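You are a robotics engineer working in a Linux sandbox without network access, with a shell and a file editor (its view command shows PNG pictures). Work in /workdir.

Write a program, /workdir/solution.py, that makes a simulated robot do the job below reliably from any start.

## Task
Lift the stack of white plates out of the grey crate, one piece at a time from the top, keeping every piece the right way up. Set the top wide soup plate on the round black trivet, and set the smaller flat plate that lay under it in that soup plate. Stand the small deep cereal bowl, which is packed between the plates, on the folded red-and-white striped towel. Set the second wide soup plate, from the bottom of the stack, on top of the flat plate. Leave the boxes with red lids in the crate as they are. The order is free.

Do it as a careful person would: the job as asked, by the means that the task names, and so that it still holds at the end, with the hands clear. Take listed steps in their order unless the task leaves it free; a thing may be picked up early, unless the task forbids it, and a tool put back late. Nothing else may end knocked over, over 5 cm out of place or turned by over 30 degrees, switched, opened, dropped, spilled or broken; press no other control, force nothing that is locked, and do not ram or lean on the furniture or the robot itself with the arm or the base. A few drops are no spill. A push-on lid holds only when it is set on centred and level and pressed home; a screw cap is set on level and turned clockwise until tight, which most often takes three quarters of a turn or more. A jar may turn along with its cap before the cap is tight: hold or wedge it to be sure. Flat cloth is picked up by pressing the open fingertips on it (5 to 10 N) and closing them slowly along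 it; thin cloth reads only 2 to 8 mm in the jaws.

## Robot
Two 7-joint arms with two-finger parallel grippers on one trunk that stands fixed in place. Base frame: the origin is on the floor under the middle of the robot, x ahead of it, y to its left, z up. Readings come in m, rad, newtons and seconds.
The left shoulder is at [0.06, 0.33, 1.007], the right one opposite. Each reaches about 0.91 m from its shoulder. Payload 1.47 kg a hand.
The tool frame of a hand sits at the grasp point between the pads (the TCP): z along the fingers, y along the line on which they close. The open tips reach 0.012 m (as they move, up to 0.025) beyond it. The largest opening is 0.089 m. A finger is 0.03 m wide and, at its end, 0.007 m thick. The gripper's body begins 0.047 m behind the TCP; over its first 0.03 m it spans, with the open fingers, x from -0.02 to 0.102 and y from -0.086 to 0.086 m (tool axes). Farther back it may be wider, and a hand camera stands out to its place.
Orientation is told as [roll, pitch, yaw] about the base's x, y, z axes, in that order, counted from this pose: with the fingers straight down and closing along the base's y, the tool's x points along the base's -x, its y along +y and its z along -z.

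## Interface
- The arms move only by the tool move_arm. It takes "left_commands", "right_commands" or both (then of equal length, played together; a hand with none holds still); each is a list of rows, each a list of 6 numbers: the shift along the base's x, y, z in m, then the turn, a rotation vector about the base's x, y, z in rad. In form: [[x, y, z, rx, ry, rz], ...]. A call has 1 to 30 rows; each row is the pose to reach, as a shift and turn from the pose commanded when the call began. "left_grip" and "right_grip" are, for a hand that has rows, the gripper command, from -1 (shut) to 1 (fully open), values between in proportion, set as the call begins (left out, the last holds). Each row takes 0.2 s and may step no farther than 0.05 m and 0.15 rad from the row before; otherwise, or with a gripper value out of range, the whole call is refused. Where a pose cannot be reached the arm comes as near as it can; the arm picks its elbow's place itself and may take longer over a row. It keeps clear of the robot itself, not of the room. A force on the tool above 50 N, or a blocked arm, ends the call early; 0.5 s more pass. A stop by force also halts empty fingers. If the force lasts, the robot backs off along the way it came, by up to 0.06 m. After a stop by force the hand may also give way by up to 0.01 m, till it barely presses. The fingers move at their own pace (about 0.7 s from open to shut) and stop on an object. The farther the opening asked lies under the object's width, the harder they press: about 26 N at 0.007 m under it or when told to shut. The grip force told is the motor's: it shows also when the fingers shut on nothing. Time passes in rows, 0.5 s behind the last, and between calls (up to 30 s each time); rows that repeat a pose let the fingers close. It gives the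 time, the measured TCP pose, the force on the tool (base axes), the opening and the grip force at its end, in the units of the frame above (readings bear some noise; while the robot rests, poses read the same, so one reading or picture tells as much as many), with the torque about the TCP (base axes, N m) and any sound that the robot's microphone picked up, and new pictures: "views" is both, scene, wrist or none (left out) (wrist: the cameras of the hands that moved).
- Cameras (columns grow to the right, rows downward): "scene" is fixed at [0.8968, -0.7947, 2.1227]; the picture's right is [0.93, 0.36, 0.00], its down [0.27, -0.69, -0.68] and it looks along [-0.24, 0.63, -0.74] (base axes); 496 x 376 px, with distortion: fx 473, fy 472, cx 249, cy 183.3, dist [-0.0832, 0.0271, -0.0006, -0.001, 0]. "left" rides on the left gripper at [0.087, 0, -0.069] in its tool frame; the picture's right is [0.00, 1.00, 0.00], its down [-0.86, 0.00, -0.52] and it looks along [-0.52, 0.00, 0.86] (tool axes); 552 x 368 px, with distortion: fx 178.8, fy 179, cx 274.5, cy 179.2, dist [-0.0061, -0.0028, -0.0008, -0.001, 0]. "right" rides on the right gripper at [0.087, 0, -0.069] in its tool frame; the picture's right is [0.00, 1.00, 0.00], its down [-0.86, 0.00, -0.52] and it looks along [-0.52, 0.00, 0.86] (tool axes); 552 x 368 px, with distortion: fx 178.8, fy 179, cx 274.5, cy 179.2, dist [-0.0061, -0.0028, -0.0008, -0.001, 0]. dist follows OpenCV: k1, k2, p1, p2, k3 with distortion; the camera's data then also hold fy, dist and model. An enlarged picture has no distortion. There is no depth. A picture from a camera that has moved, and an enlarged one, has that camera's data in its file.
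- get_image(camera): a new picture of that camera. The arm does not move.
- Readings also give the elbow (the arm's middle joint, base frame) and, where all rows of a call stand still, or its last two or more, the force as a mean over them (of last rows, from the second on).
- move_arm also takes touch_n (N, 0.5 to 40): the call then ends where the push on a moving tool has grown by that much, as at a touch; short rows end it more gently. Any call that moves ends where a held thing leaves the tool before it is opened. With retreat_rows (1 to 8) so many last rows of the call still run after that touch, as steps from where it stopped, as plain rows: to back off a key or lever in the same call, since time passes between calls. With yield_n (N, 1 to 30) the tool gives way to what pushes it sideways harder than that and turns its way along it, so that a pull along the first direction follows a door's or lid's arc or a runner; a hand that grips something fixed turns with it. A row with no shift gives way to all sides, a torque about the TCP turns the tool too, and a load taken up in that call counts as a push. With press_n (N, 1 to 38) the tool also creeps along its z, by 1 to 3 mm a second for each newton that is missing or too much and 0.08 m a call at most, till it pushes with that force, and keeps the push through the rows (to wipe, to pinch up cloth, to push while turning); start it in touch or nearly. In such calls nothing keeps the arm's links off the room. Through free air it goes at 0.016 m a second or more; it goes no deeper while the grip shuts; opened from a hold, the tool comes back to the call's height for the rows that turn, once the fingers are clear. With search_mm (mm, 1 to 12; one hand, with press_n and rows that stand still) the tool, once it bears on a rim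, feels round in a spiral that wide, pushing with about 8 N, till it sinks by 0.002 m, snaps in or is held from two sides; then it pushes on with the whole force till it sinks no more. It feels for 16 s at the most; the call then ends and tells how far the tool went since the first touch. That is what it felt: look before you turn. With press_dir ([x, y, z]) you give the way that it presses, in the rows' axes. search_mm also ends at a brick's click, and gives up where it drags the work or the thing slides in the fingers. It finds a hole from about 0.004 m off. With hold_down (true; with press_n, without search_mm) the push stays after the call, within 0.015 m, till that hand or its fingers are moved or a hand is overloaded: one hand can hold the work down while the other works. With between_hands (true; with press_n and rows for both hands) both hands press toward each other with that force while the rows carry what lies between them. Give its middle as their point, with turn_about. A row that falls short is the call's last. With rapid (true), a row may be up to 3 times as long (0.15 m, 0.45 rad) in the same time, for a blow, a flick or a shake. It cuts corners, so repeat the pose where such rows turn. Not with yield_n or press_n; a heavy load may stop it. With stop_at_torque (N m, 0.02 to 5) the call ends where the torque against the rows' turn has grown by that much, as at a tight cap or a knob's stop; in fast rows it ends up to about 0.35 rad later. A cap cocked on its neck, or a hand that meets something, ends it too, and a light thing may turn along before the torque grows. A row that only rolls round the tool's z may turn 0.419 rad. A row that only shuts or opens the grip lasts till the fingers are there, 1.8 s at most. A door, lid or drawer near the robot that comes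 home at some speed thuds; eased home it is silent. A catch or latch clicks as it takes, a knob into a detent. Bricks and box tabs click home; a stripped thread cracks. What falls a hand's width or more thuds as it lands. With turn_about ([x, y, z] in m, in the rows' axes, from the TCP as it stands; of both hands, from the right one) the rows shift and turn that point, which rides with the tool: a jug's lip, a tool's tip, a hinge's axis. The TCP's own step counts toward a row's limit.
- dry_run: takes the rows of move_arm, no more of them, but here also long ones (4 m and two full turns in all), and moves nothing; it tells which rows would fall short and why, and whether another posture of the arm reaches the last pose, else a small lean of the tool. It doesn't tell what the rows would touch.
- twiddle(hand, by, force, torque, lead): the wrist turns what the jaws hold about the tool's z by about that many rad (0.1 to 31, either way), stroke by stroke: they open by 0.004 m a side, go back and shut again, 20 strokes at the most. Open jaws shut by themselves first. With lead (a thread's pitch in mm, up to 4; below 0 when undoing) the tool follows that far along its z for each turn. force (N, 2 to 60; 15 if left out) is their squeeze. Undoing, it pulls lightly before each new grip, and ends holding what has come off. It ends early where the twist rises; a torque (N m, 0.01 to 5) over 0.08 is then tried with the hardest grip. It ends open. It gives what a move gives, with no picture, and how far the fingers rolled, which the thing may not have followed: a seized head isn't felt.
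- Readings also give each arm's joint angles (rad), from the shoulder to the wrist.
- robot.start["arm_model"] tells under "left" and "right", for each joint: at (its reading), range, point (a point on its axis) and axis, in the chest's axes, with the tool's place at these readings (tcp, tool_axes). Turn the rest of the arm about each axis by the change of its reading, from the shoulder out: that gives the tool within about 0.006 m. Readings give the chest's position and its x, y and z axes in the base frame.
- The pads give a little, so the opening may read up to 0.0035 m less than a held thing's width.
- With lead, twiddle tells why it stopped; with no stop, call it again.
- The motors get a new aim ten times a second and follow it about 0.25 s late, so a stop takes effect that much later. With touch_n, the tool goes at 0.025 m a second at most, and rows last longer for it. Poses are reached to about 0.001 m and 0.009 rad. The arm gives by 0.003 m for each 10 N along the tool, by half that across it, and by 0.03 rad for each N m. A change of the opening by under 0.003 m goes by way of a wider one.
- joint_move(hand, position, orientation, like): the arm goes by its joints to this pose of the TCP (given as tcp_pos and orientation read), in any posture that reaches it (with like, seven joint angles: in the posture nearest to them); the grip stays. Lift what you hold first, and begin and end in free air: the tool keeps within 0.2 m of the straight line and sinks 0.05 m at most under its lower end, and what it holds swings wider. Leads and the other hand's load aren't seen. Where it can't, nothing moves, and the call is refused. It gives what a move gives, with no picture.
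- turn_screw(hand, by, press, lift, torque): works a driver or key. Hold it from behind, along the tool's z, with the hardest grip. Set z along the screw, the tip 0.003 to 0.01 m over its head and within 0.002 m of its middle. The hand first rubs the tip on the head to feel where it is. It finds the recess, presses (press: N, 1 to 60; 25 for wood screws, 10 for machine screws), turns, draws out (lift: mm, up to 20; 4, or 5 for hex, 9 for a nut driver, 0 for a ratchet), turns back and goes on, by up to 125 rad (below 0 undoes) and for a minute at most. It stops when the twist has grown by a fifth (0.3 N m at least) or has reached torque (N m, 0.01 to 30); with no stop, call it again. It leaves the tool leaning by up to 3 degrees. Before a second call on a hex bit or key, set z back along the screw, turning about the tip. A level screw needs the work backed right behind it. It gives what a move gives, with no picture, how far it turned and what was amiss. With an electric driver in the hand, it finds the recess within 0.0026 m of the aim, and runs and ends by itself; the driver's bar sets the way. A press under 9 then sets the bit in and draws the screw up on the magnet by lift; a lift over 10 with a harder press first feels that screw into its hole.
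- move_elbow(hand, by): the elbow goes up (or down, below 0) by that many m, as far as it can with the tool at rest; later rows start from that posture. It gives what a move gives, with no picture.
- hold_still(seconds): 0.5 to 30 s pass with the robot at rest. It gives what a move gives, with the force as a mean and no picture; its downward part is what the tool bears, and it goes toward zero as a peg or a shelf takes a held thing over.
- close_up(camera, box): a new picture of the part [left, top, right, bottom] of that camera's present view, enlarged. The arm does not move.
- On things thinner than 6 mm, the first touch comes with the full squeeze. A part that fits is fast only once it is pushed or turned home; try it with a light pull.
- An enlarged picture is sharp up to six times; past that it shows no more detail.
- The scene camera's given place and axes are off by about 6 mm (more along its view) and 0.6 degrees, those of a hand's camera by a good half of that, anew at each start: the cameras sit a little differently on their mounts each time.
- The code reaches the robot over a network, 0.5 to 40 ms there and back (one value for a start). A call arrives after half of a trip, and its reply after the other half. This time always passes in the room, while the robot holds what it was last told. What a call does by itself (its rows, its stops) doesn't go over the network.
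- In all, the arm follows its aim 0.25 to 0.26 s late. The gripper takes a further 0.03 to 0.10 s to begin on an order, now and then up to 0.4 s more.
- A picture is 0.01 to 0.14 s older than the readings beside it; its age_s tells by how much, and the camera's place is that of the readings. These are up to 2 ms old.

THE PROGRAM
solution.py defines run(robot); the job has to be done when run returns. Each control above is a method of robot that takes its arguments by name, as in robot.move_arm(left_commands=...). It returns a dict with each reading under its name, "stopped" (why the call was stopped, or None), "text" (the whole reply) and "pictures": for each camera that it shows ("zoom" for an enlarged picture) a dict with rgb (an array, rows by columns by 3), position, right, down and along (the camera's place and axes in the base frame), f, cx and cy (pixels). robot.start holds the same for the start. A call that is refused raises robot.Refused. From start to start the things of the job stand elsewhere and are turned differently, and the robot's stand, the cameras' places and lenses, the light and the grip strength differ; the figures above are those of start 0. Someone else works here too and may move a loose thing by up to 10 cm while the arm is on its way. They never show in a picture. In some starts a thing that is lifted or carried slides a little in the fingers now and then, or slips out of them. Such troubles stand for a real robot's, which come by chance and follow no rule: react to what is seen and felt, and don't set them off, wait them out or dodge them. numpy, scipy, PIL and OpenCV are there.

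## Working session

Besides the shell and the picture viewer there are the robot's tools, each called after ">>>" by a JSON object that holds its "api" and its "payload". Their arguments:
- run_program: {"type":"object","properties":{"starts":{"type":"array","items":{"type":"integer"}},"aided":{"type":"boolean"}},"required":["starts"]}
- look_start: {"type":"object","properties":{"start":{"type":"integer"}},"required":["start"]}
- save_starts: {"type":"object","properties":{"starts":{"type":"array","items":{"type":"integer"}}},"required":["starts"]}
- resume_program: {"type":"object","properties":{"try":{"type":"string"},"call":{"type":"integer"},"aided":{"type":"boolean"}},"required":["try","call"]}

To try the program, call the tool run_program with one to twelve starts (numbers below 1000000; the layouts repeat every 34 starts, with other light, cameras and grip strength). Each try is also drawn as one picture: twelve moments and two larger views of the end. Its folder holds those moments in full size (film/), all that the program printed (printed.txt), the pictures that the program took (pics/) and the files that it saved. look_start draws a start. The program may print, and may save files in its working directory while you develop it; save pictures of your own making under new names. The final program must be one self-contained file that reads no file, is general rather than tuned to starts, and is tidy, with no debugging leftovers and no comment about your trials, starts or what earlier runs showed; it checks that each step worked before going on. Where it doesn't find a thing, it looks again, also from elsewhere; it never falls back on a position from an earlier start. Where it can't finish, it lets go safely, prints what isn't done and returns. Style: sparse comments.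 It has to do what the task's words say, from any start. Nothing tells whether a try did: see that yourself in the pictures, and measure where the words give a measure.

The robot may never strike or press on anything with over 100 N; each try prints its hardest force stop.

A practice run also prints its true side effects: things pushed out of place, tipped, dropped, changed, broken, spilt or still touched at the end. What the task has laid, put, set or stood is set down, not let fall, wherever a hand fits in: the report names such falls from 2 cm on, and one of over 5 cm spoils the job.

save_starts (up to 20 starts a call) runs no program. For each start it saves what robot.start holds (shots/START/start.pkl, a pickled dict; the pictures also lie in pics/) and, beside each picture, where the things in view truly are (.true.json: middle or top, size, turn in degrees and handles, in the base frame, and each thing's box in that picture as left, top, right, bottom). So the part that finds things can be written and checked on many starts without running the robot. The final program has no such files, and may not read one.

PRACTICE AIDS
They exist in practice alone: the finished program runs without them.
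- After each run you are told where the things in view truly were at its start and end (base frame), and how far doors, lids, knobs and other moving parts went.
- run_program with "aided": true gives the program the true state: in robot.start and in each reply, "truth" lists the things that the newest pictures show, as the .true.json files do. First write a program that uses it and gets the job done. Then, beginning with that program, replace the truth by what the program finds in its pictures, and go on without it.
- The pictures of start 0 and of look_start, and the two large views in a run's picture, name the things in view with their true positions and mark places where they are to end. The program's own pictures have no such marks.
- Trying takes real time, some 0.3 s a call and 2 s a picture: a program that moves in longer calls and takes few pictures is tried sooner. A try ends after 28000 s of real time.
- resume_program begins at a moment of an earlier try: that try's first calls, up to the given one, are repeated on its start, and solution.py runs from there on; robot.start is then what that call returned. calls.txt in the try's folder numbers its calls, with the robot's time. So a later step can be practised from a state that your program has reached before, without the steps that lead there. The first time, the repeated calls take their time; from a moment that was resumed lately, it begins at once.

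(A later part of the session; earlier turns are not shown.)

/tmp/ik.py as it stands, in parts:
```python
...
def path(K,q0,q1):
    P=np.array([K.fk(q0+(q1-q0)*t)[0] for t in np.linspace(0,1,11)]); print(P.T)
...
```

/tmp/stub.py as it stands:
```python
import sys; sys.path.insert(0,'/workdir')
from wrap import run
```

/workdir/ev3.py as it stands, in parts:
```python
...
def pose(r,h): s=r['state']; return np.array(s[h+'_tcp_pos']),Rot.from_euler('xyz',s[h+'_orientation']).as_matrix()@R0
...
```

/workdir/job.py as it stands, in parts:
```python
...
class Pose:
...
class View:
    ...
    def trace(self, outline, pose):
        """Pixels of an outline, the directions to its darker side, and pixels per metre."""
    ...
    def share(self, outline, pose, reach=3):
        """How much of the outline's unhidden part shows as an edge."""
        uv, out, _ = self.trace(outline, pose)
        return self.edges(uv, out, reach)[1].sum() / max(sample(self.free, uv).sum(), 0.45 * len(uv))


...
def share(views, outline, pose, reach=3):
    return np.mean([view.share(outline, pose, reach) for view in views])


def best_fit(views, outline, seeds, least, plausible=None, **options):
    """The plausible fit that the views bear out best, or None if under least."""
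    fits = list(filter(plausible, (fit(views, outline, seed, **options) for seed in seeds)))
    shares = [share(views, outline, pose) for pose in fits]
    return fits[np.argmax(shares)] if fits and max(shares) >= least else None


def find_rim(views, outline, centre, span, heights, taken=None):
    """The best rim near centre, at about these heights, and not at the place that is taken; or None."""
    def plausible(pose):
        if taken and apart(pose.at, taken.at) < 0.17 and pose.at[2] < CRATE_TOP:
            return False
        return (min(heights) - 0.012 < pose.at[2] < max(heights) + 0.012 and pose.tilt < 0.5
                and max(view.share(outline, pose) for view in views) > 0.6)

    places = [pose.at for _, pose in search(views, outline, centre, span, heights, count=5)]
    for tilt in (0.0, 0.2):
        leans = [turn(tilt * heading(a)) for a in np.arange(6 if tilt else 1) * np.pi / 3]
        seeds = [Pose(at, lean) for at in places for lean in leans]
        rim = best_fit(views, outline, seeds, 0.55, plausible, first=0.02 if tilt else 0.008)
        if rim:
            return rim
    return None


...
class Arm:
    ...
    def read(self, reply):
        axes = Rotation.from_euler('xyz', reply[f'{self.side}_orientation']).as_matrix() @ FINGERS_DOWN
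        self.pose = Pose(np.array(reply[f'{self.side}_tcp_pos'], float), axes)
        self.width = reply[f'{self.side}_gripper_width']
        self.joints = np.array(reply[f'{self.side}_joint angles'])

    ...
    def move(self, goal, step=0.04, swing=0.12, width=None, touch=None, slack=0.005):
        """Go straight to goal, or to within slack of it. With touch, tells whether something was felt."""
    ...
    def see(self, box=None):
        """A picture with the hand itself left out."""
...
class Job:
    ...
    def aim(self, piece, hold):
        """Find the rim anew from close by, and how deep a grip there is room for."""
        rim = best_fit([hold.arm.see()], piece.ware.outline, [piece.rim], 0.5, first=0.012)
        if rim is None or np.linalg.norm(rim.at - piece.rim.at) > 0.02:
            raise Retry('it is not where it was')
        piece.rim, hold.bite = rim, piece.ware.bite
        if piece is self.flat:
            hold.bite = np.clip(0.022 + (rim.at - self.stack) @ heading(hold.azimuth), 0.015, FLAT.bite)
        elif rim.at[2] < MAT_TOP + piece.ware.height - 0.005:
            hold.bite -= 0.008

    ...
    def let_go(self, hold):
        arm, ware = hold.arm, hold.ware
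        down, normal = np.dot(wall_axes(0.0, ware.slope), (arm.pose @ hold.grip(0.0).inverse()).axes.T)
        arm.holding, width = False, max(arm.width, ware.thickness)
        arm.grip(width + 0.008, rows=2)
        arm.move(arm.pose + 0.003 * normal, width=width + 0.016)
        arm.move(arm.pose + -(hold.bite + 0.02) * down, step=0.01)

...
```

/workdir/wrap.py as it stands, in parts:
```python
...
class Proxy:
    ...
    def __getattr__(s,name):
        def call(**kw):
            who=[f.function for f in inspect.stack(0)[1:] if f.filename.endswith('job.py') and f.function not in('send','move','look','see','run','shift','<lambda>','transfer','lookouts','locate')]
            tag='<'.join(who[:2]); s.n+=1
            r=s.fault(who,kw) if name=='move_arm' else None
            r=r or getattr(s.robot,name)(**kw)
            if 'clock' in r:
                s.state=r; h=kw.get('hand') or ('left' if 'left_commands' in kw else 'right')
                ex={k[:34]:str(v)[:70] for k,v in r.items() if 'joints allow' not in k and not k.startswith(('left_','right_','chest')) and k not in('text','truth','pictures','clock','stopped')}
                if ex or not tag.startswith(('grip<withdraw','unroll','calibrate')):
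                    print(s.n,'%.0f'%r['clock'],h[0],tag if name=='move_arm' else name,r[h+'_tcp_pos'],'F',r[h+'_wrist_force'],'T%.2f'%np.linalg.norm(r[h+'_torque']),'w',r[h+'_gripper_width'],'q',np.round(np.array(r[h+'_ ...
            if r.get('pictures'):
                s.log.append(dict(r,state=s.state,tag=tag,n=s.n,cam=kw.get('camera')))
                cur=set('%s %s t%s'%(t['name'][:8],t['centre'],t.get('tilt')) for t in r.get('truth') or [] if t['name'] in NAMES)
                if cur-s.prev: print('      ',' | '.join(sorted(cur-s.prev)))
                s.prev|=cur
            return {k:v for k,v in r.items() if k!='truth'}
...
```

```bash
cd /workdir; python3 - <<'E'
s=open('job.py').read()
s=s.replace('''def find_rim(views,''','''def refit(views, outline, pose, least):
    """The best fit near pose, begun from all round it so as not to catch on a stronger edge close by."""
    shifts = 0.006 * np.array(list(product(range(-2, 3), repeat=3)))
    seeds = [Pose(pose.at + shift, axes) for shift in shifts for axes in (pose.axes, np.eye(3))]
    seeds.sort(key=lambda seed: -share(views, outline, seed, reach=5))
    return best_fit(views, outline, seeds[:6], least, first=0.005)


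def find_rim(views,''')
s=s.replace("rim = best_fit([hold.arm.see()], piece.ware.outline, [piece.rim], 0.5, first=0.012)","rim = refit([hold.arm.see()], piece.ware.outline, piece.rim, 0.5)")
s=s.replace('''        arm.move(arm.pose + 0.003 * normal, width=width + 0.016)
        arm.move(arm.pose + -(hold.bite + 0.02) * down, step=0.01)''','''        arm.move(arm.pose + 0.003 * normal, width=width + 0.016, slack=0.02)
        arm.move(arm.pose + -(hold.bite + 0.02) * down, step=0.01, slack=0.02)''')
open('job.py','w').write(s)
w=open('wrap.py').read()
w=w.replace("str(v)[:70]","str(v)[:70 if 'stopped' in k else 200]")
open('wrap.py','w').write(w)
E
diff /tmp/job_v8.py job.py; cp /tmp/stub.py solution.py
```

```text
292a293,300
> def refit(views, outline, pose, least):
>     """The best fit near pose, begun from all round it so as not to catch on a stronger edge close by."""
>     shifts = 0.006 * np.array(list(product(range(-2, 3), repeat=3)))
>     seeds = [Pose(pose.at + shift, axes) for shift in shifts for axes in (pose.axes, np.eye(3))]
>     seeds.sort(key=lambda seed: -share(views, outline, seed, reach=5))
>     return best_fit(views, outline, seeds[:6], least, first=0.005)
> 
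> 
804c812
<         rim = best_fit([hold.arm.see()], piece.ware.outline, [piece.rim], 0.5, first=0.012)
---
>         rim = refit([hold.arm.see()], piece.ware.outline, piece.rim, 0.5)
938,939c946,947
<         arm.move(arm.pose + 0.003 * normal, width=width + 0.016)
<         arm.move(arm.pose + -(hold.bite + 0.02) * down, step=0.01)
---
>         arm.move(arm.pose + 0.003 * normal, width=width + 0.016, slack=0.02)
>         arm.move(arm.pose + -(hold.bite + 0.02) * down, step=0.01, slack=0.02)
```

>>> {"api": "run_program", "payload": {"starts": [315,303,324,330,224,225,235,217,101,102,111,169], "aided": true}}

```text
start 315: the program ran to its end; ended at 335 s after 241 calls; force stops 0; side effects: none; picture: runs/042_start315/film.png
truly, at the start (base frame, m): striped soup bowl middle [0.759, -0.125, 1.188], turned 0.0 degrees; trivet middle [0.915, 0.233, 0.919], turned -170.0 degrees; side plate middle [0.75, -0.13, 1.168], turned 0.0 degrees; cereal bowl middle [0.75, -0.13, 1.129], turned 0.0 degrees; folded tea towel middle [0.616, 0.177, 0.918], turned 62.0 degrees; striped soup bowl middle [0.75, -0.13, 1.113], turned 0.0 degrees
truly, at the end (base frame, m): striped soup bowl middle [0.906, 0.233, 0.952], turned -22.0 degrees; trivet middle [0.915, 0.233, 0.919], turned -170.0 degrees; side plate middle [0.907, 0.235, 0.949], turned 17.0 degrees; cereal bowl middle [0.614, 0.176, 0.961], turned 40.0 degrees; folded tea towel middle [0.616, 0.177, 0.918], turned 62.0 degrees; striped soup bowl middle [0.906, 0.234, 0.969], turned 43.0 degrees
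truly, parts that move: top sink unit drawer slides from 0 (shut) to 475 (open) mm: 0 at the start, 0 to 0 on the way, 0 at the end; second sink unit drawer slides from 0 (shut) to 475 (open) mm: 0 at the start, 0 to 0 on the way, 0 at the end

start 303: the program ran to its end; ended at 282 s after 216 calls; force stops 0; side effects: none; picture: runs/042_start303/film.png
truly, at the start (base frame, m): striped soup bowl middle [0.709, -0.175, 1.188], turned 0.0 degrees; trivet middle [0.814, 0.188, 0.919], turned -75.0 degrees; side plate middle [0.7, -0.18, 1.168], turned 0.0 degrees; cereal bowl middle [0.7, -0.18, 1.129], turned 0.0 degrees; folded tea towel middle [0.563, 0.1, 0.918], turned -79.0 degrees; striped soup bowl middle [0.7, -0.18, 1.113], turned 0.0 degrees
truly, at the end (base frame, m): striped soup bowl middle [0.813, 0.186, 0.952], turned -23.0 degrees; trivet middle [0.814, 0.188, 0.919], turned -75.0 degrees; side plate middle [0.813, 0.188, 0.949], turned 18.0 degrees; cereal bowl middle [0.572, 0.102, 0.961], turned 17.0 degrees; folded tea towel middle [0.563, 0.1, 0.918], turned -79.0 degrees; striped soup bowl middle [0.81, 0.188, 0.969], turned 38.0 degrees; oblong box lid middle [0.7, -0.18, 1.081], turned 0.0 degrees; food box middle [0.7, -0.18, 1.051], turned 0.0 degrees
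truly, parts that move: second sink unit drawer slides from 0 (shut) to 475 (open) mm: 0 at the start, 0 to 0 on the way, 0 at the end; top sink unit drawer slides from 0 (shut) to 475 (open) mm: 0 at the start, 0 to 0 on the way, 0 at the end

start 324: the program ran to its end; ended at 281 s after 214 calls; force stops 0; side effects: none; picture: runs/042_start324/film.png
truly, at the start (base frame, m): striped soup bowl middle [0.759, -0.125, 1.188], turned 0.0 degrees; trivet middle [0.863, 0.149, 0.919], turned -73.0 degrees; side plate middle [0.75, -0.13, 1.168], turned 0.0 degrees; cereal bowl middle [0.75, -0.13, 1.129], turned 0.0 degrees; folded tea towel middle [0.614, 0.231, 0.918], turned 15.0 degrees; striped soup bowl middle [0.75, -0.13, 1.113], turned 0.0 degrees
truly, at the end (base frame, m): striped soup bowl middle [0.866, 0.152, 0.952], turned -27.0 degrees; trivet middle [0.863, 0.149, 0.919], turned -73.0 degrees; side plate middle [0.867, 0.153, 0.949], turned 10.0 degrees; cereal bowl middle [0.618, 0.232, 0.961], turned 35.0 degrees; folded tea towel middle [0.614, 0.231, 0.918], turned 15.0 degrees; striped soup bowl middle [0.864, 0.154, 0.969], turned 33.0 degrees
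truly, parts that move: top sink unit drawer slides from 0 (shut) to 475 (open) mm: 0 at the start, 0 to 0 on the way, 0 at the end; second sink unit drawer slides from 0 (shut) to 475 (open) mm: 0 at the start, 0 to 0 on the way, 0 at the end

start 330: the program ran to its end; ended at 289 s after 213 calls; force stops 0; side effects: none; picture: runs/042_start330/film.png
truly, at the start (base frame, m): striped soup bowl middle [0.759, -0.125, 1.188], turned 0.0 degrees; trivet middle [0.849, 0.216, 0.919], turned -127.0 degrees; side plate middle [0.75, -0.13, 1.168], turned 0.0 degrees; cereal bowl middle [0.75, -0.13, 1.129], turned 0.0 degrees; folded tea towel middle [0.615, 0.2, 0.918], turned 0.0 degrees; striped soup bowl middle [0.75, -0.13, 1.113], turned 0.0 degrees
truly, at the end (base frame, m): striped soup bowl middle [0.851, 0.214, 0.952], turned -24.0 degrees; trivet middle [0.849, 0.216, 0.919], turned -127.0 degrees; side plate middle [0.852, 0.215, 0.949], turned 14.0 degrees; cereal bowl middle [0.616, 0.2, 0.961], turned 32.0 degrees; folded tea towel middle [0.615, 0.2, 0.918], turned 0.0 degrees; striped soup bowl middle [0.85, 0.218, 0.969], turned 41.0 degrees
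truly, parts that move: top sink unit drawer slides from 0 (shut) to 475 (open) mm: 0 at the start, 0 to 0 on the way, 0 at the end; second sink unit drawer slides from 0 (shut) to 475 (open) mm: 0 at the start, 0 to 0 on the way, 0 at the end

start 224: the program ran to its end; ended at 377 s after 272 calls; force stops 0; side effects: soup bowl was dropped, not set down; striped soup bowl was let fall 8 cm into its place; picture: runs/042_start224/film.png
truly, at the start (base frame, m): striped soup bowl middle [0.759, -0.175, 1.188], turned 0.0 degrees; trivet middle [0.874, 0.133, 0.919], turned -87.0 degrees; side plate middle [0.75, -0.18, 1.168], turned 0.0 degrees; cereal bowl middle [0.75, -0.18, 1.129], turned 0.0 degrees; folded tea towel middle [0.6, 0.121, 0.918], turned -67.0 degrees; striped soup bowl middle [0.75, -0.18, 1.113], turned 0.0 degrees
truly, at the end (base frame, m): striped soup bowl middle [0.874, 0.133, 0.952], turned -95.0 degrees; trivet middle [0.873, 0.133, 0.919], turned -87.0 degrees; side plate middle [0.878, 0.13, 0.949], turned 10.0 degrees; cereal bowl middle [0.595, 0.121, 0.961], turned 35.0 degrees; folded tea towel middle [0.596, 0.121, 0.918], turned -64.0 degrees; striped soup bowl middle [0.855, 0.154, 0.973], turned 24.0 degrees
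truly, parts that move: top sink unit drawer slides from 0 (shut) to 475 (open) mm: 0 at the start, 0 to 0 on the way, 0 at the end; second sink unit drawer slides from 0 (shut) to 475 (open) mm: 0 at the start, 0 to 0 on the way, 0 at the end

start 225: the program ran to its end; ended at 285 s after 213 calls; force stops 0; side effects: none; picture: runs/042_start225/film.png
truly, at the start (base frame, m): striped soup bowl middle [0.809, -0.125, 1.188], turned 0.0 degrees; trivet middle [0.893, 0.218, 0.919], turned -9.0 degrees; side plate middle [0.8, -0.13, 1.168], turned 0.0 degrees; cereal bowl middle [0.8, -0.13, 1.129], turned 0.0 degrees; folded tea towel middle [0.66, 0.246, 0.918], turned 100.0 degrees; striped soup bowl middle [0.8, -0.13, 1.113], turned 0.0 degrees
truly, at the end (base frame, m): striped soup bowl middle [0.896, 0.214, 0.952], turned -22.0 degrees; trivet middle [0.893, 0.218, 0.919], turned -9.0 degrees; side plate middle [0.897, 0.215, 0.949], turned 15.0 degrees; cereal bowl middle [0.657, 0.248, 0.961], turned 21.0 degrees; folded tea towel middle [0.66, 0.246, 0.918], turned 100.0 degrees; striped soup bowl middle [0.904, 0.214, 0.969], turned 21.0 degrees
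truly, parts that move: top sink unit drawer slides from 0 (shut) to 475 (open) mm: 0 at the start, 0 to 0 on the way, 0 at the end; second sink unit drawer slides from 0 (shut) to 475 (open) mm: 0 at the start, 0 to 0 on the way, 0 at the end

start 235: the program ran to its end; ended at 321 s after 245 calls; force stops 0; side effects: none; picture: runs/042_start235/film.png
truly, at the start (base frame, m): striped soup bowl middle [0.709, -0.175, 1.188], turned 0.0 degrees; trivet middle [0.814, 0.188, 0.919], turned -75.0 degrees; side plate middle [0.7, -0.18, 1.168], turned 0.0 degrees; cereal bowl middle [0.7, -0.18, 1.129], turned 0.0 degrees; folded tea towel middle [0.563, 0.1, 0.918], turned -79.0 degrees; striped soup bowl middle [0.7, -0.18, 1.113], turned 0.0 degrees
truly, at the end (base frame, m): striped soup bowl middle [0.817, 0.187, 0.952], turned -22.0 degrees; trivet middle [0.814, 0.188, 0.919], turned -75.0 degrees; side plate middle [0.816, 0.189, 0.949], turned 16.0 degrees; cereal bowl middle [0.566, 0.1, 0.961], turned 24.0 degrees; folded tea towel middle [0.563, 0.1, 0.918], turned -79.0 degrees; striped soup bowl middle [0.818, 0.19, 0.969], turned 34.0 degrees; oblong box lid middle [0.701, -0.181, 1.081], turned 0.0 degrees; food box middle [0.701, -0.181, 1.051], turned 0.0 degrees
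truly, parts that move: top sink unit drawer slides from 0 (shut) to 475 (open) mm: 0 at the start, 0 to 0 on the way, 0 at the end; second sink unit drawer slides from 0 (shut) to 475 (open) mm: 0 at the start, 0 to 0 on the way, 0 at the end

start 217: the program ran to its end; ended at 274 s after 213 calls; force stops 0; side effects: none; picture: runs/042_start217/film.png
truly, at the start (base frame, m): striped soup bowl middle [0.709, -0.075, 1.188], turned 0.0 degrees; trivet middle [0.823, 0.282, 0.919], turned -88.0 degrees; side plate middle [0.7, -0.08, 1.168], turned 0.0 degrees; cereal bowl middle [0.7, -0.08, 1.129], turned 0.0 degrees; folded tea towel middle [0.582, 0.299, 0.918], turned -176.0 degrees; striped soup bowl middle [0.7, -0.08, 1.113], turned 0.0 degrees
truly, at the end (base frame, m): striped soup bowl middle [0.827, 0.28, 0.952], turned -20.0 degrees; trivet middle [0.823, 0.282, 0.919], turned -88.0 degrees; side plate middle [0.825, 0.281, 0.949], turned 19.0 degrees; cereal bowl middle [0.58, 0.299, 0.961], turned 13.0 degrees; folded tea towel middle [0.582, 0.299, 0.918], turned -176.0 degrees; striped soup bowl middle [0.829, 0.278, 0.969], turned 44.0 degrees
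truly, parts that move: top sink unit drawer slides from 0 (shut) to 475 (open) mm: 0 at the start, 0 to 0 on the way, 0 at the end; tap spout turns from 0 (shut) to 60 (open) degrees: 0 at the start, 0 to 0 on the way, 0 at the end

start 101: the program ran to its end; ended at 330 s after 243 calls; force stops 0; side effects: none; picture: runs/042_start101/film.png
truly, at the start (base frame, m): striped soup bowl middle [0.759, -0.175, 1.188], turned 0.0 degrees; trivet middle [0.849, 0.203, 0.919], turned 178.0 degrees; side plate middle [0.75, -0.18, 1.168], turned 0.0 degrees; cereal bowl middle [0.75, -0.18, 1.129], turned 0.0 degrees; folded tea towel middle [0.614, 0.114, 0.918], turned -64.0 degrees; striped soup bowl middle [0.75, -0.18, 1.113], turned 0.0 degrees
truly, at the end (base frame, m): striped soup bowl middle [0.853, 0.186, 0.952], turned -24.0 degrees; trivet middle [0.849, 0.203, 0.919], turned 178.0 degrees; side plate middle [0.853, 0.187, 0.949], turned 17.0 degrees; cereal bowl middle [0.619, 0.111, 0.961], turned 28.0 degrees; folded tea towel middle [0.614, 0.114, 0.918], turned -64.0 degrees; striped soup bowl middle [0.849, 0.187, 0.969], turned 20.0 degrees; oblong box lid middle [0.75, -0.193, 1.081], turned 8.0 degrees
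truly, parts that move: top sink unit drawer slides from 0 (shut) to 475 (open) mm: 0 at the start, 0 to 0 on the way, 0 at the end; second sink unit drawer slides from 0 (shut) to 475 (open) mm: 0 at the start, 0 to 0 on the way, 0 at the end

start 102: the program ran to its end; ended at 277 s after 213 calls; force stops 0; side effects: none; picture: runs/042_start102/film.png
truly, at the start (base frame, m): striped soup bowl middle [0.759, -0.125, 1.188], turned 0.0 degrees; trivet middle [0.862, 0.148, 0.919], turned 14.0 degrees; side plate middle [0.75, -0.13, 1.168], turned 0.0 degrees; cereal bowl middle [0.75, -0.13, 1.129], turned 0.0 degrees; folded tea towel middle [0.619, 0.24, 0.918], turned -15.0 degrees; striped soup bowl middle [0.75, -0.13, 1.113], turned 0.0 degrees
truly, at the end (base frame, m): striped soup bowl middle [0.863, 0.153, 0.952], turned -28.0 degrees; trivet middle [0.862, 0.148, 0.919], turned 14.0 degrees; side plate middle [0.856, 0.161, 0.949], turned 10.0 degrees; cereal bowl middle [0.62, 0.246, 0.961], turned 30.0 degrees; folded tea towel middle [0.619, 0.24, 0.918], turned -15.0 degrees; striped soup bowl middle [0.863, 0.153, 0.969], turned 28.0 degrees
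truly, parts that move: top sink unit drawer slides from 0 (shut) to 475 (open) mm: 0 at the start, 0 to 0 on the way, 0 at the end; second sink unit drawer slides from 0 (shut) to 475 (open) mm: 0 at the start, 0 to 0 on the way, 0 at the end

start 111: the program ran to its end; ended at 288 s after 215 calls; force stops 0; side effects: none; picture: runs/042_start111/film.png
truly, at the start (base frame, m): striped soup bowl middle [0.759, -0.125, 1.188], turned 0.0 degrees; trivet middle [0.915, 0.233, 0.919], turned -170.0 degrees; side plate middle [0.75, -0.13, 1.168], turned 0.0 degrees; cereal bowl middle [0.75, -0.13, 1.129], turned 0.0 degrees; folded tea towel middle [0.616, 0.177, 0.918], turned 62.0 degrees; striped soup bowl middle [0.75, -0.13, 1.113], turned 0.0 degrees
truly, at the end (base frame, m): striped soup bowl middle [0.899, 0.23, 0.952], turned -22.0 degrees; trivet middle [0.915, 0.233, 0.919], turned -170.0 degrees; side plate middle [0.892, 0.237, 0.949], turned 15.0 degrees; cereal bowl middle [0.617, 0.18, 0.961], turned 32.0 degrees; folded tea towel middle [0.616, 0.177, 0.918], turned 62.0 degrees; striped soup bowl middle [0.901, 0.234, 0.969], turned 41.0 degrees
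truly, parts that move: top sink unit drawer slides from 0 (shut) to 475 (open) mm: 0 at the start, 0 to 0 on the way, 0 at the end; second sink unit drawer slides from 0 (shut) to 475 (open) mm: 0 at the start, 0 to 0 on the way, 0 at the end

start 169: the program ran to its end; ended at 318 s after 239 calls; force stops 0; side effects: none; picture: runs/042_start169/film.png
truly, at the start (base frame, m): striped soup bowl middle [0.759, -0.175, 1.188], turned 0.0 degrees; trivet middle [0.849, 0.203, 0.919], turned 178.0 degrees; side plate middle [0.75, -0.18, 1.168], turned 0.0 degrees; cereal bowl middle [0.75, -0.18, 1.129], turned 0.0 degrees; folded tea towel middle [0.614, 0.114, 0.918], turned -64.0 degrees; striped soup bowl middle [0.75, -0.18, 1.113], turned 0.0 degrees
truly, at the end (base frame, m): striped soup bowl middle [0.852, 0.181, 0.952], turned -24.0 degrees; trivet middle [0.849, 0.203, 0.919], turned 178.0 degrees; side plate middle [0.85, 0.182, 0.949], turned 15.0 degrees; cereal bowl middle [0.615, 0.115, 0.961], turned 27.0 degrees; folded tea towel middle [0.614, 0.114, 0.918], turned -64.0 degrees; striped soup bowl middle [0.85, 0.184, 0.969], turned 31.0 degrees
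truly, parts that move: top sink unit drawer slides from 0 (shut) to 475 (open) mm: 0 at the start, 0 to 0 on the way, 0 at the end; second sink unit drawer slides from 0 (shut) to 475 (open) mm: 0 at the start, 0 to 0 on the way, 0 at the end
```

```bash
cd /workdir; cp job.py solution.py; python3 summ.py 042; sed -n 20,110p runs/042_start224/trace.txt | cut -c1-200
```

```text
042_start101 top 17/t0 flat  1/t0 last  4/t0 bowl  6/t0 | 41-41-35-35 38-38-42-42 42v10-42v10-42v14-42v11 41-26v43 41-41-41-41 | Trying the second soup plate again: it slid in the fingers. 
042_start102 top  5/t0 flat 11/t4 last  0/t4 bowl  6/t0 | 41-41-41-41 39-39-39-39 32-32-32-32 41-41-34-34 | 
042_start111 top 16/t0 flat 10/t4 last  4/t4 bowl  3/t0 | 41-41-41-41 38-38-38-42 39v9-39v10-39v10-39v10 41-41-41-41 | 
042_start169 top 22/t0 flat  2/t1 last  4/t1 bowl  1/t0 | 41-41-41-41 39-39-39-39 41v9-41v9-41-41v9 25v20 41-41-41-41 | Trying the second soup plate again: it slid in the fingers. 
042_start217 top  4/t0 flat  2/t1 last  3/t1 bowl  2/t0 | 41-41-41-35 37-37-37-37 32-32-32-32 41-41-34-34 | 
042_start224 top  1/t0 flat  5/t2 last 28/t4 bowl  1/t0 | 41-41 24 33 33-33-33-33 39-39-43-43 32-32-36v11-36v10 41-41 | Trying the top soup plate again: it slipped out of the fingers. Trying the top soup plate again: it slid in the fingers. Trying the top soup plate again: it slipped out of the fingers. Trying the second soup plate again: it slipped out of the fingers. Trying the second soup plate again: the left arm was stopped: stopped in row 1 (left hand): the held thing left the tool; the commanded pose is now the measured one. pop snap thud 
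042_start225 top  5/t0 flat  1/t0 last  8/t0 bowl  4/t0 | 41-41-41-35 39-39-39-39 32-32-32-32 41-41-41-41 | pop, pop snap, snap 
042_start235 top  3/t0 flat  2/t1 last  3/t1 bowl  3/t0 | 41-46-39-39 40-40-40-40 32-32-32-39 41-41-28v48 41-41-41-41 | Trying the second soup plate again: it slid in the fingers. 
042_start303 top  2/t0 flat  2/t1 last  4/t1 bowl  9/t0 | 41-41-41-41 38-38-38-38 40v9-40v11-40v12-40v18 41-41-41-41 | 
042_start315 top  9/t0 flat  2/t1 last  1/t1 bowl  2/t0 | 41-41-41-34 39-39-43-43 32v17 32-32-32-32 41-41-33-33 | Trying the cereal bowl again: it slid in the fingers. 
042_start324 top  4/t0 flat  1/t0 last  3/t0 bowl  4/t0 | 36-36-36-30 39-39-43-43 36-36-36-36 41-41-41-36 | pop snap 
042_start330 top  3/t0 flat  1/t0 last  4/t0 bowl  1/t0 | 41-41-41-36 37-37-41-41 32-36-36-36 41-41-41-41 | 
20 47 l grasp<pick [0.6182, -0.1365, 1.233] F [1.2, 1.3, 1.3] T0.09 w 0.0215 q [ 0.7  0.4 -0.6  0.8] 
21 50 l grasp<pick [0.6517, -0.1465, 1.2055] F [-2.1, -0.4, 2.4] T0.07 w 0.0215 q [ 0.7  0.5 -0.6  0.7] 
22 50 l grasp<pick [0.6509, -0.1456, 1.2005] F [0.7, 0.4, 1.1] T0.05 w 0.0112 q [ 0.7  0.5 -0.6  0.7] 
23 52 l grip<grasp [0.6498, -0.1457, 1.2006] F [-0.3, -0.1, 0.2] T0.28 w 0.0042 q [ 0.7  0.5 -0.6  0.7] {'heard': 'pop'}
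   ~ grasp bite 0.0410
24 54 l lift [0.6513, -0.1454, 1.2349] F [0.8, -0.1, -5.0] T0.55 w 0.0042 q [ 0.7  0.5 -0.6  0.8] {'heard': 'snap'}
       oblong b [0.75, -0.18, 1.08] t0 | side pla [0.75, -0.18, 1.167] t0 | striped  [0.759, -0.178, 1.221] t2
   ~ measure bite 0.0410 droop 0.003
27 56 l lift [0.6492, -0.146, 1.2489] F [-0.3, -0.4, -4.9] T0.59 w 0.0042 q [ 0.7  0.5 -0.6  0.9] 
       striped  [0.757, -0.179, 1.236] t2
   ~ measure bite 0.0410 droop 0.003
30 58 l cross_stack<carry [0.658, -0.1227, 1.2507] F [0.5, 0.6, -5.0] T0.60 w 0.0042 q [ 0.7  0.5 -0.5  0.8] 
31 59 l cross_stack<carry [0.6689, -0.0949, 1.2491] F [0.4, -0.1, -5.6] T0.53 w 0.0042 q [ 0.6  0.4 -0.5  0.7] 
32 60 l cross_stack<carry [0.6812, -0.0668, 1.2503] F [-0.5, 0.4, -5.2] T0.56 w 0.0042 q [ 0.5  0.4 -0.4  0.7] 
33 61 l cross_stack<carry [0.6915, -0.0387, 1.2507] F [-0.1, -0.7, -5.1] T0.58 w 0.0042 q [ 0.4  0.3 -0.3  0.6] 
34 62 l cross_stack<carry [0.7022, -0.0114, 1.2509] F [-0.1, 0.2, -4.7] T0.59 w 0.0042 q [ 0.3  0.3 -0.2  0.6] 
35 65 l carry [0.7781, 0.1801, 1.2571] F [0.2, 3.0, 0.0] T0.27 w 0.0 q [-0.2  0.5  0.3  0.8] {'heard': 'thud', 'stopped in row 10 (left hand)': 'the held thing left the tool; the commanded pose is now
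Trying the top soup plate again: it slipped out of the fingers.
36 66 l rise<withdraw [0.7761, 0.1747, 1.2587] F [0.0, 0.3, -0.2] T0.05 w 0.0 q [-0.2  0.5  0.3  0.8] 
37 68 l withdraw [0.7397, 0.2011, 1.2993] F [-0.8, 0.2, 0.3] T0.03 w 0.0 q [-0.1  0.2  0.2  0.6] 
38 71 l joint_move [0.454, 0.2371, 1.3161] F [0.2, -0.3, 0.5] T0.04 w 0.0 q [ 0.4 -0.9 -0.   0.4] 
       cereal b [0.75, -0.181, 1.129] t0 | folded t [0.594, 0.12, 0.918] t0 | side pla [0.75, -0.181, 1.167] t0 | striped  [0.743, 0.231, 0.937] t4 | trivet [0.873, 0.133, 0.919] t0
   ~ best_fit None r0.127
   ~ best_fit None r0.127
   ~ best_fit None r0.127
   ~ best_fit None r0.127
   ~ best_fit [0.7394, 0.2335, 0.9642] t4 [0.653] r0.127
   ~ best_fit [0.8732, 0.1353, 0.9258] t0 [0.568] r0.090
   ~ plan_hold az 220 skew 0
42 84 l joint_move [0.7404, 0.1999, 1.2999] F [0.0, -0.5, 0.4] T0.03 w 0.0889 q [0.2 0.2 0.3 0.6] 
43 88 l grasp<pick [0.5972, 0.1173, 1.2296] F [0.0, -0.2, 0.4] T0.05 w 0.0889 q [1.8 1.  0.3 1.1] 
44 90 l grasp<pick [0.5957, 0.117, 1.054] F [0.4, -0.2, 0.8] T0.04 w 0.0214 q [1.9 1.2 0.5 0.8] 
   ~ best_fit [0.7449, 0.2282, 0.9553] t5 [0.617] r0.127
46 92 l grasp<pick [0.6251, 0.1315, 0.9778] F [0.1, -0.8, 0.4] T0.04 w 0.0214 q [1.8 1.2 0.5 0.6] 
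       dish soa [1.06, 0.18, 1.022] t0
   ~ best_fit [0.7414, 0.2291, 0.957] t4 [0.637] r0.127
48 94 l grasp<pick [0.6296, 0.1379, 0.9767] F [-0.4, 0.5, -0.3] T0.02 w 0.0214 q [1.8 1.2 0.5 0.6] 
49 97 l grasp<pick [0.6521, 0.1542, 0.9562] F [-0.3, 0.8, 1.1] T0.05 w 0.0214 q [1.7 1.2 0.6 0.5] {'stopped in row 9 (left hand)': 'the force on the tool changed by as much as was asked; the commanded
50 98 l grasp<pick [0.6495, 0.1521, 0.9532] F [0.1, 1.2, -0.8] T0.03 w 0.0109 q [1.7 1.2 0.6 0.5] 
51 99 l grip<grasp [0.6494, 0.1524, 0.9529] F [-0.1, -0.2, -0.2] T0.29 w 0.0038 q [1.7 1.2 0.6 0.5] 
   ~ grasp bite 0.0319
52 101 l lift [0.6491, 0.152, 0.9873] F [-0.3, -0.2, -6.0] T0.60 w 0.0038 q [1.7 1.2 0.5 0.6] 
       folded t [0.596, 0.121, 0.918] t0 | striped  [0.743, 0.23, 0.97] t3
   ~ measure bite 0.0240 droop 0.000
55 102 l set_down<put_back [0.6457, 0.1483, 0.9745] F [-0.2, -0.4, -4.9] T0.60 w 0.0038 q [1.7 1.2 0.5 0.6] 
56 105 l set_down<put_back [0.6445, 0.1486, 0.9538] F [0.3, -0.4, -5.9] T0.54 w 0.0038 q [1.7 1.2 0.6 0.5] {'stopped in row 10 (left hand)': 'the force on the tool changed by as much as was asked; the
57 106 l grip<let_go [0.6445, 0.1486, 0.954] F [-1.1, 0.6, -0.3] T0.05 w 0.012 q [1.7 1.2 0.6 0.5] 
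58 107 l let_go<put_back [0.6459, 0.1496, 0.957] F [0.0, -0.2, 0.1] T0.02 w 0.0199 q [1.7 1.2 0.6 0.5] 
59 108 l let_go<put_back [0.6159, 0.1263, 0.9812] F [0.5, 0.6, -0.9] T0.02 w 0.0199 q [1.8 1.2 0.5 0.6] 
Trying the top soup plate again: it slid in the fingers.
60 111 l rise<withdraw [0.6188, 0.1265, 1.2571] F [0.3, -0.7, 0.9] T0.01 w 0.0199 q [1.6 0.9 0.3 1.1] 
61 114 l withdraw [0.7376, 0.2002, 1.302] F [-0.1, 1.2, 0.8] T0.03 w 0.0199 q [1.  0.3 0.7 0.8] 
62 116 l joint_move [0.4543, 0.2368, 1.3149] F [0.1, 0.4, 0.3] T0.02 w 0.0199 q [ 0.4 -0.9  0.   0.4] 
       striped  [0.738, 0.227, 0.937] t4
   ~ best_fit [0.736, 0.2287, 0.961] t4 [0.644] r0.127
   ~ best_fit [0.8731, 0.1351, 0.9258] t0 [0.568] r0.090
   ~ plan_hold az 219 skew 0
66 121 l joint_move [0.74, 0.1998, 1.3] F [-0.5, -0.1, 0.4] T0.05 w 0.0888 q [0.2 0.2 0.3 0.6] 
67 125 l grasp<pick [0.5933, 0.1155, 1.2293] F [0.2, 0.1, -0.1] T0.01 w 0.0888 q [1.8 0.9 0.3 1.1] 
68 127 l grasp<pick [0.5915, 0.1131, 1.0455] F [-0.4, 0.0, 0.2] T0.04 w 0.0217 q [1.9 1.1 0.4 0.7] 
   ~ best_fit [0.7375, 0.2245, 0.957] t4 [0.626] r0.127
70 129 l grasp<pick [0.6162, 0.1265, 0.9863] F [0.0, 0.1, 0.0] T0.03 w 0.0217 q [1.8 1.2 0.5 0.6] 
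   ~ best_fit [0.7363, 0.2251, 0.957] t4 [0.688] r0.127
72 130 l grasp<pick [0.6228, 0.1345, 0.9762] F [-0.4, -0.2, -0.2] T0.03 w 0.0217 q [1.8 1.2 0.5 0.6] 
73 133 l grasp<pick [0.6469, 0.1515, 0.9552] F [-0.9, -0.3, 2.1] T0.02 w 0.0217 q [1.7 1.2 0.5 0.5] 
74 134 l grasp<pick [0.6445, 0.1497, 0.9518] F [0.7, -0.1, 1.0] T0.03 w 0.0112 q [1.7 1.2 0.5 0.5] 
75 135 l grip<grasp [0.6445, 0.1497, 0.9518] F [-1.4, 2.1, 0.1] T0.47 w 0.0038 q [1.7 1.2 0.5 0.5] 
   ~ grasp bite 0.0330
76 137 l lift [0.6456, 0.1492, 0.9862] F [0.3, 0.1, -6.3] T0.61 w 0.0038 q [1.7 1.1 0.5 0.6] 
       folded t [0.597, 0.121, 0.918] t0 | striped  [0.739, 0.224, 0.969] t2
   ~ measure bite 0.0330 droop 0.002
79 140 l lift [0.6444, 0.1507, 1.142] F [-0.3, 0.0, 0.4] T0.05 w 0.0001 q [1.7 1.  0.3 0.9] {'stopped in row 9 (left hand)': 'the held thing left the tool; the commanded pose is now the measured o'}
Trying the top soup plate again: it slipped out of the fingers.
80 142 l rise<withdraw [0.6434, 0.1503, 1.2579] F [0.2, 0.7, -0.2] T0.06 w 0.0001 q [1.5 0.9 0.3 1.2] 
81 144 l withdraw [0.7402, 0.201, 1.3008] F [-0.1, -0.3, 0.2] T0.04 w 0.0001 q [0.9 0.3 0.7 0.7] 
82 147 l joint_move [0.4551, 0.2374, 1.3148] F [0.4, 0.1, 0.3] T0.03 w 0.0001 q [ 0.4 -0.9 -0.   0.4] 
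       folded t [0.597, 0.121, 0.917] t1 | striped  [0.708, 0.22, 0.937] t4
   ~ best_fit [0.7125, 0.2207, 0.9547] t3 [0.636] r0.127
   ~ best_fit [0.8732, 0.1343, 0.9255] t0 [0.644] r0.090
   ~ plan_hold az 191 skew 0
86 151 l joint_move [0.7406, 0.2005, 1.2995] F [-0.4, -0.1, 0.8] T0.01 w 0.0887 q [0.2 0.2 0.3 0.6] 
87 153 l grasp<pick [0.5337, 0.1897, 1.2309] F [-0.9, 0.9, -2.0] T0.05 w 0.0887 q [ 0.1 -0.5 -0.5  0.7] 
88 155 l grasp<pick [0.5341, 0.1862, 1.053] F [-0.3, -0.1, -0.6] T0.04 w 0.022 q [-0.1 -0.4 -0.8  0.3] 
   ~ best_fit [0.7109, 0.218, 0.9563] t4 [0.613] r0.127
90 156 l grasp<pick [0.5611, 0.1923, 0.9959] F [0.2, -0.2, -0.1] T0.07 w 0.022 q [-0.6 -0.3 -1.1  0.2] 
   ~ best_fit [0.7117, 0.2161, 0.9564] t4 [0.645] r0.127
92 158 l grasp<pick [0.5717, 0.1902, 0.9866] F [0.8, -0.4, 0.3] T0.03 w 0.022 q [-0.9 -0.3 -1.   0.1] 
93 160 l grasp<pick [0.5984, 0.195, 0.9636] F [0.6, 0.4, -0.2] T0.05 w 0.022 q [-1.3 -0.4 -0.8 -0. ] 
94 162 l grasp<pick [0.5959, 0.1946, 0.9619] F [0.5, 0.0, 0.2] T0.02 w 0.0112 q [-1.3 -0.4 -0.8 -0.1] 
95 163 l grip<grasp [0.5956, 0.1947, 0.962] F [0.9, 0.7, 1.0] T0.27 w 0.0039 q [-1.3 -0.4 -0.8 -0. ] 
   ~ grasp bite 0.0330
```

View /workdir/runs/042_start224/film.png

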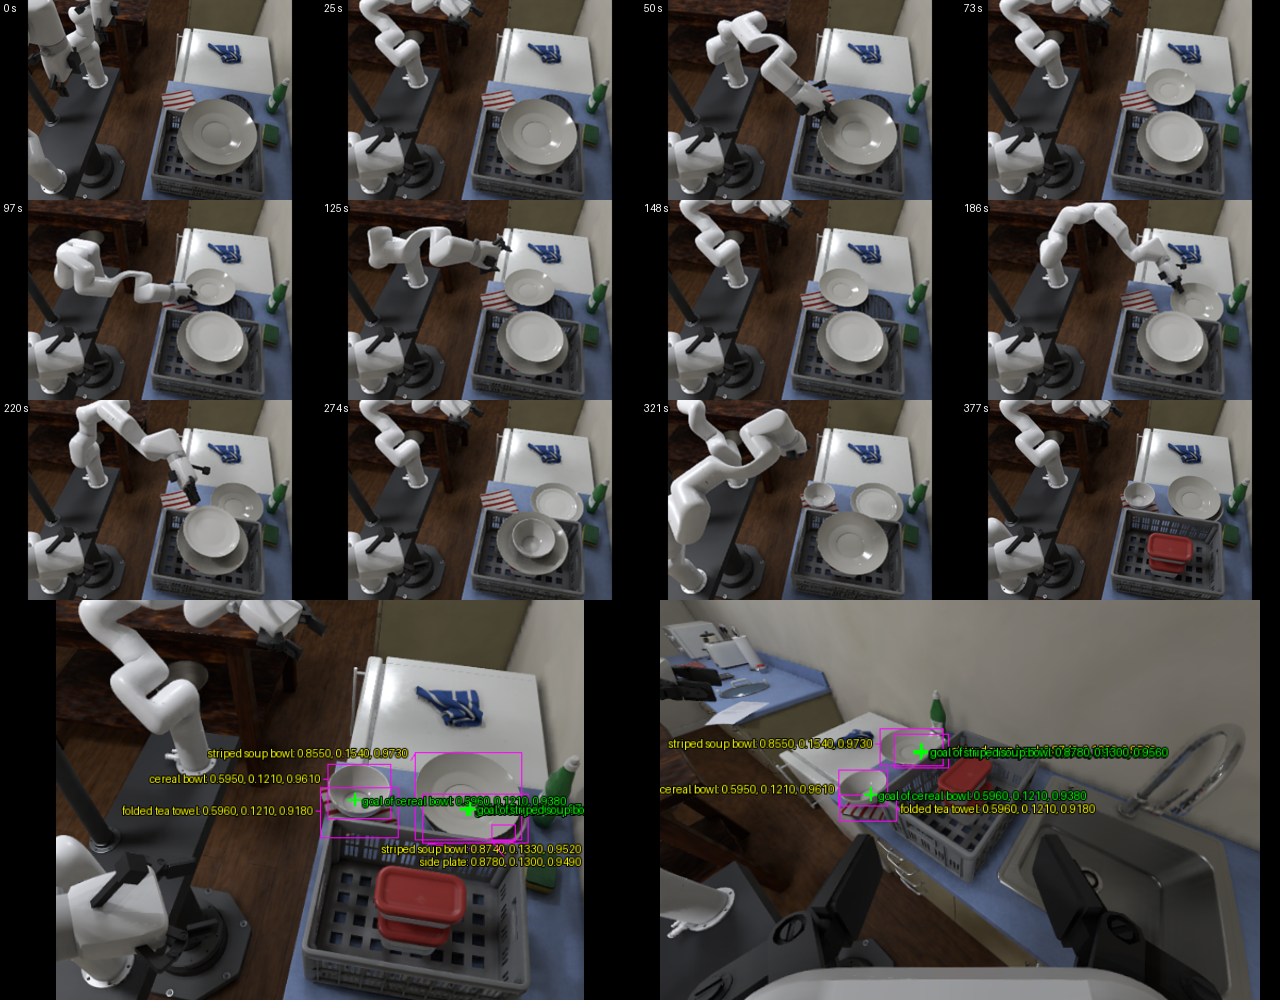

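```bash
cd /workdir; tail -48 runs/042_start224/trace.txt | cut -c1-250; cat > /tmp/slides.py <<'E'
import sys; sys.path.insert(0,'/workdir')
import pickle,glob,re,numpy as np
from job import *
def bites(d):
    out=[]; cur=None; pose=None
    for l in open(d+'/trace.txt'):
        if 'grasp bite' in l: cur=[]; out.append((float(l.split()[-1]),cur))
        m=re.match(r'\d+ (\d+) ([lr]) (\S+) \[(.*?)\].* w ([\d.]+)',l)
        if m:
            pose=(int(m[1]),m[2],m[3],np.array(eval('['+m[4]+']')),float(m[5]))
            if 'left the tool' in l and cur is not None: cur.append('OUT')
        elif l.startswith('       ') and pose and cur is not None and pose[2].split('<')[0] in('lift','carry','cross_stack'):
            for t in l.strip().split(' | '):
                m=re.match(r'(striped|side pla|cereal b) +\[(.*?)\] t(\d+)',t)
                if m:
                    c=np.array(eval('['+m[2]+']')); r=np.linalg.norm(c-pose[3])
                    if r<0.15 and (m[1]=='cereal b')==(pose[1]=='r'): cur.append((m[1][:2],pose[0],r,int(m[3]),c[2]))
    return out
for d in sorted(glob.glob('runs/0[234]*_*')):
    try: B=bites(d)
    except FileNotFoundError: continue
    for b,c in B:
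        v={}
        for x in c:
            if x!='OUT' and (x[1] not in v or x[4]>v[x[1]][4]): v[x[1]]=x
        v=list(v.values())
        if 'OUT' in c or v and np.ptp([x[2] for x in v])>0.004:
            print(d[5:],'%.0f'%(1000*b),v and v[0][0],' '.join('%.0f/t%d'%(1000*x[2],x[3]) for x in v),'OUT'*('OUT' in c))
E
python3 /tmp/slides.py
```

```text
233 318 r let_go [0.5179, 0.0977, 1.0439] F [-0.6, -0.6, 0.2] T0.08 w 0.0289 q [0.3 0.2 0.3 0.8] 
234 321 r rise<withdraw [0.4972, 0.0782, 1.2733] F [0.1, -0.4, -0.4] T0.04 w 0.0289 q [0.4 0.3 0.2 1.5] 
235 324 r withdraw [0.6695, -0.2291, 1.3115] F [0.1, -0.3, 0.7] T0.03 w 0.0289 q [0.1 0.2 0.1 1.3] 
236 328 r joint_move [0.4327, -0.3766, 1.3462] F [0.2, -0.3, -0.1] T0.09 w 0.0289 q [-0.4 -0.2 -2.  -1.4] 
238 334 l joint_move [0.4541, 0.237, 1.3156] F [-0.4, -1.3, 0.7] T0.03 w 0.0885 q [-0.6 -0.6 -2.1 -0.9] 
       cereal b [0.595, 0.121, 0.961] t0
   ~ best_fit [0.5943, 0.1239, 0.9976] t3 [0.902] r0.073
   ~ best_fit [0.8835, 0.1355, 0.9521] t1 [0.957] r0.099
   ~ best_fit [0.7489, -0.1787, 1.1343] t0 [0.938 0.742] r0.127
   ~ best_fit [0.8731, 0.1358, 0.9752] t0 [0.891] r0.127
   ~ plan_hold az 108 skew 0
243 340 l joint_move [0.7403, 0.2, 1.3] F [1.0, -0.2, -0.6] T0.02 w 0.0885 q [0.1 0.2 0.3 0.6] 
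244 342 l grasp<pick [0.6923, -0.0027, 1.223] F [0.3, 0.1, 0.1] T0.03 w 0.0225 q [0.1 0.5 0.7 1.1] 
   ~ best_fit [0.7496, -0.1812, 1.1329] t0 [0.806] r0.127
246 344 l grasp<pick [0.7039, -0.0341, 1.1628] F [0.4, 0.5, -0.8] T0.03 w 0.0225 q [0.1 0.6 0.7 0.9] 
   ~ best_fit [0.7497, -0.1807, 1.1332] t0 [0.819] r0.127
248 346 l grasp<pick [0.7063, -0.0435, 1.1555] F [-0.2, 0.3, -0.3] T0.05 w 0.0225 q [0.2 0.6 0.7 0.9] 
249 348 l grasp<pick [0.7165, -0.077, 1.1301] F [0.1, 0.7, -0.2] T0.05 w 0.0225 q [0.2 0.7 0.6 0.9] 
250 349 l grasp<pick [0.7161, -0.0741, 1.1259] F [0.6, 0.1, -0.6] T0.05 w 0.0111 q [0.2 0.7 0.6 0.9] 
251 351 l grip<grasp [0.716, -0.0742, 1.1255] F [0.1, -0.1, -0.3] T0.18 w 0.0054 q [0.2 0.7 0.6 0.9] 
   ~ grasp bite 0.0410
252 353 l lift [0.7119, -0.072, 1.1598] F [0.0, -0.2, -5.2] T0.56 w 0.0053 q [0.2 0.7 0.6 0.9] 
       striped  [0.748, -0.178, 1.145] t2
   ~ measure bite 0.0410 droop 0.002
255 355 l lift [0.6859, -0.054, 1.1907] F [-0.1, 0.8, -5.7] T0.59 w 0.0053 q [0.2 0.6 0.5 1.1] 
       striped  [0.722, -0.158, 1.166] t6
   ~ measure bite 0.0410 droop 0.002
258 357 l cross_stack<carry [0.6944, -0.0303, 1.193] F [0.2, -0.1, -5.9] T0.57 w 0.0053 q [0.2 0.6 0.5 1.1] 
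259 358 l cross_stack<carry [0.7058, -0.002, 1.1912] F [0.4, -0.4, -5.1] T0.54 w 0.0053 q [0.2 0.5 0.6 1. ] 
260 359 l cross_stack<carry [0.7164, 0.0239, 1.1919] F [0.2, -0.7, -5.7] T0.54 w 0.0053 q [0.1 0.5 0.6 1. ] 
261 360 l cross_stack<carry [0.7277, 0.0531, 1.1932] F [-0.3, 0.7, -5.2] T0.56 w 0.0053 q [0.1 0.5 0.6 1. ] 
262 361 l cross_stack<carry [0.7395, 0.0806, 1.1919] F [0.6, 0.5, -5.3] T0.54 w 0.0053 q [0.1 0.5 0.6 1. ] 
263 363 l carry [0.7882, 0.209, 1.2019] F [-0.1, -0.8, 3.1] T0.10 w 0.0001 q [-0.   0.5  0.5  0.9] 
Trying the second soup plate again: it slipped out of the fingers.
264 363 l rise<withdraw [0.7897, 0.2101, 1.1941] F [0.0, 0.4, -0.3] T0.03 w 0.0001 q [-0.   0.5  0.6  0.9] {'stopped in row 1 (left hand)': 'the held thing left the tool; the commanded pose is now the measured o'}
Trying the second soup plate again: the left arm was stopped: stopped in row 1 (left hand): the held thing left the tool; the commanded pose is now the measured one.
265 364 l rise<withdraw [0.7595, 0.2148, 1.2591] F [-0.2, -0.2, -1.5] T0.03 w 0.0001 q [-0.   0.4  0.5  1.1] 
266 366 l withdraw [0.7403, 0.2007, 1.3001] F [-0.1, 0.2, 0.7] T0.03 w 0.0001 q [0.2 0.2 0.3 0.6] 
267 369 l joint_move [0.4545, 0.2376, 1.315] F [-0.2, -0.6, -0.1] T0.02 w 0.0001 q [ 0.4 -0.9 -0.   0.4] 
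       side pla [0.878, 0.13, 0.949] t2 | striped  [0.855, 0.154, 0.973] t4 | striped  [0.874, 0.133, 0.952] t0
   ~ best_fit None r0.099
   ~ best_fit None r0.099
   ~ best_fit None r0.127
   ~ best_fit None r0.127
   ~ best_fit None r0.127
   ~ best_fit None r0.127
   ~ best_fit [0.8588, 0.153, 0.9928] t2 [0.794] r0.127
   ~ best_fit [0.5943, 0.124, 0.9972] t3 [0.912] r0.073
021_start23 41 st 115/t0 115/t1 120/t1 121/t1 
021_start23 41 st 116/t1 115/t6 116/t6 122/t6 
021_start24 41 st 114/t1 113/t1 118/t1 117/t1 
021_start24 41 st 113/t1 113/t7 113/t7 117/t7 
021_start25 41 st 114/t1 113/t1 119/t1 119/t0 
021_start25 41 st 113/t1 114/t7 117/t7 117/t7 
021_start28 41 st 117/t1 124/t16 
021_start28 37 si 89/t6 89/t15 84/t15 85/t15 
021_start28 41 st 117/t0 116/t6 119/t6 120/t6 
021_start29 41 st 115/t0 115/t1 119/t1 123/t1 
021_start32 41 st 115/t1 115/t6 121/t6 121/t6 
021_start7 41 st 115/t2 114/t1 117/t2 121/t1 
025_start24 41 st 113/t1 113/t1 113/t2 119/t0 
028_start47 41 st 115/t0 114/t0 115/t1 118/t0 
028_start7 41 st 114/t2 125/t13 
028_start9 41 st 116/t0 115/t1 OUT
028_start9 36 st 117/t11 124/t2 
029_start101 32 ce 75/t2 75/t6 78/t10 80/t9 
029_start101 41 st 114/t2 115/t7 118/t7 118/t7 
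030_start101 32 ce 75/t0 76/t5 89/t41 90/t40 
030_start101 41 st 113/t3 114/t5 119/t6 119/t6 
030_start102 32 ce 74/t1 73/t1 78/t6 78/t6 
030_start105 41 st 116/t1 116/t1 118/t1 121/t0 
030_start111 41 st 115/t2 116/t7 121/t6 120/t7 
030_start119 41 st 115/t0 115/t0 113/t0 120/t1 
030_start120 32 ce 75/t0 75/t1 80/t7 84/t7 
030_start124 41 st 114/t1 114/t1 118/t0 122/t0 
030_start128 41 st 116/t1 116/t6 120/t6 121/t6 
037_start209 41 st 114/t1 122/t2 122/t2 123/t1 
037_start217 41 st 114/t0 114/t1 120/t1 120/t0 
037_start217 38 si 88/t6 86/t15 84/t15 84/t15 
037_start217 32 ce 73/t0 94/t48 
037_start220 41 st 112/t2 113/t1 120/t2 124/t2 
037_start220 41 st 112/t1 113/t6 121/t7 122/t7 
038_start224 41 st 113/t2 113/t1 145/t13 
038_start225 38 si 89/t7 89/t15 86/t15 84/t16 
038_start225 32 ce 72/t1 87/t42 
038_start228 41 st 113/t0 112/t1 121/t1 120/t0 
038_start232 41 st 114/t2 113/t7 119/t6 118/t6 
038_start235 38 si 88/t7 88/t14 82/t16 84/t17 
039_start232 41 st 113/t0 113/t6 118/t6 118/t6 
041_start315 41 st 114/t1 120/t20 
041_start315 41 st 117/t2 120/t6 124/t9 124/t10 
041_start330 41 st 116/t1 116/t1 122/t1 122/t0 
042_start101 41 st 114/t2 114/t2 119/t2 119/t2 
042_start101 41 st 113/t2 129/t22 
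042_start102 41 st 116/t1 115/t7 119/t7 120/t7 
042_start111 38 si 88/t7 88/t15 87/t15 84/t15 
042_start217 41 st 114/t1 114/t5 120/t6 120/t6 
042_start224 41 st 113/t2 113/t2 OUT
042_start224 33 st 121/t2 OUT
042_start224 41 st 113/t2 113/t6 OUT
042_start225 41 st 116/t2 115/t2 116/t2 119/t1 
042_start225 41 st 115/t1 115/t6 118/t7 120/t8 
042_start235 41 st 115/t2 116/t6 128/t24 
042_start315 41 st 116/t2 117/t6 121/t6 121/t6 
042_start324 41 st 117/t1 117/t1 120/t1 123/t0 
```

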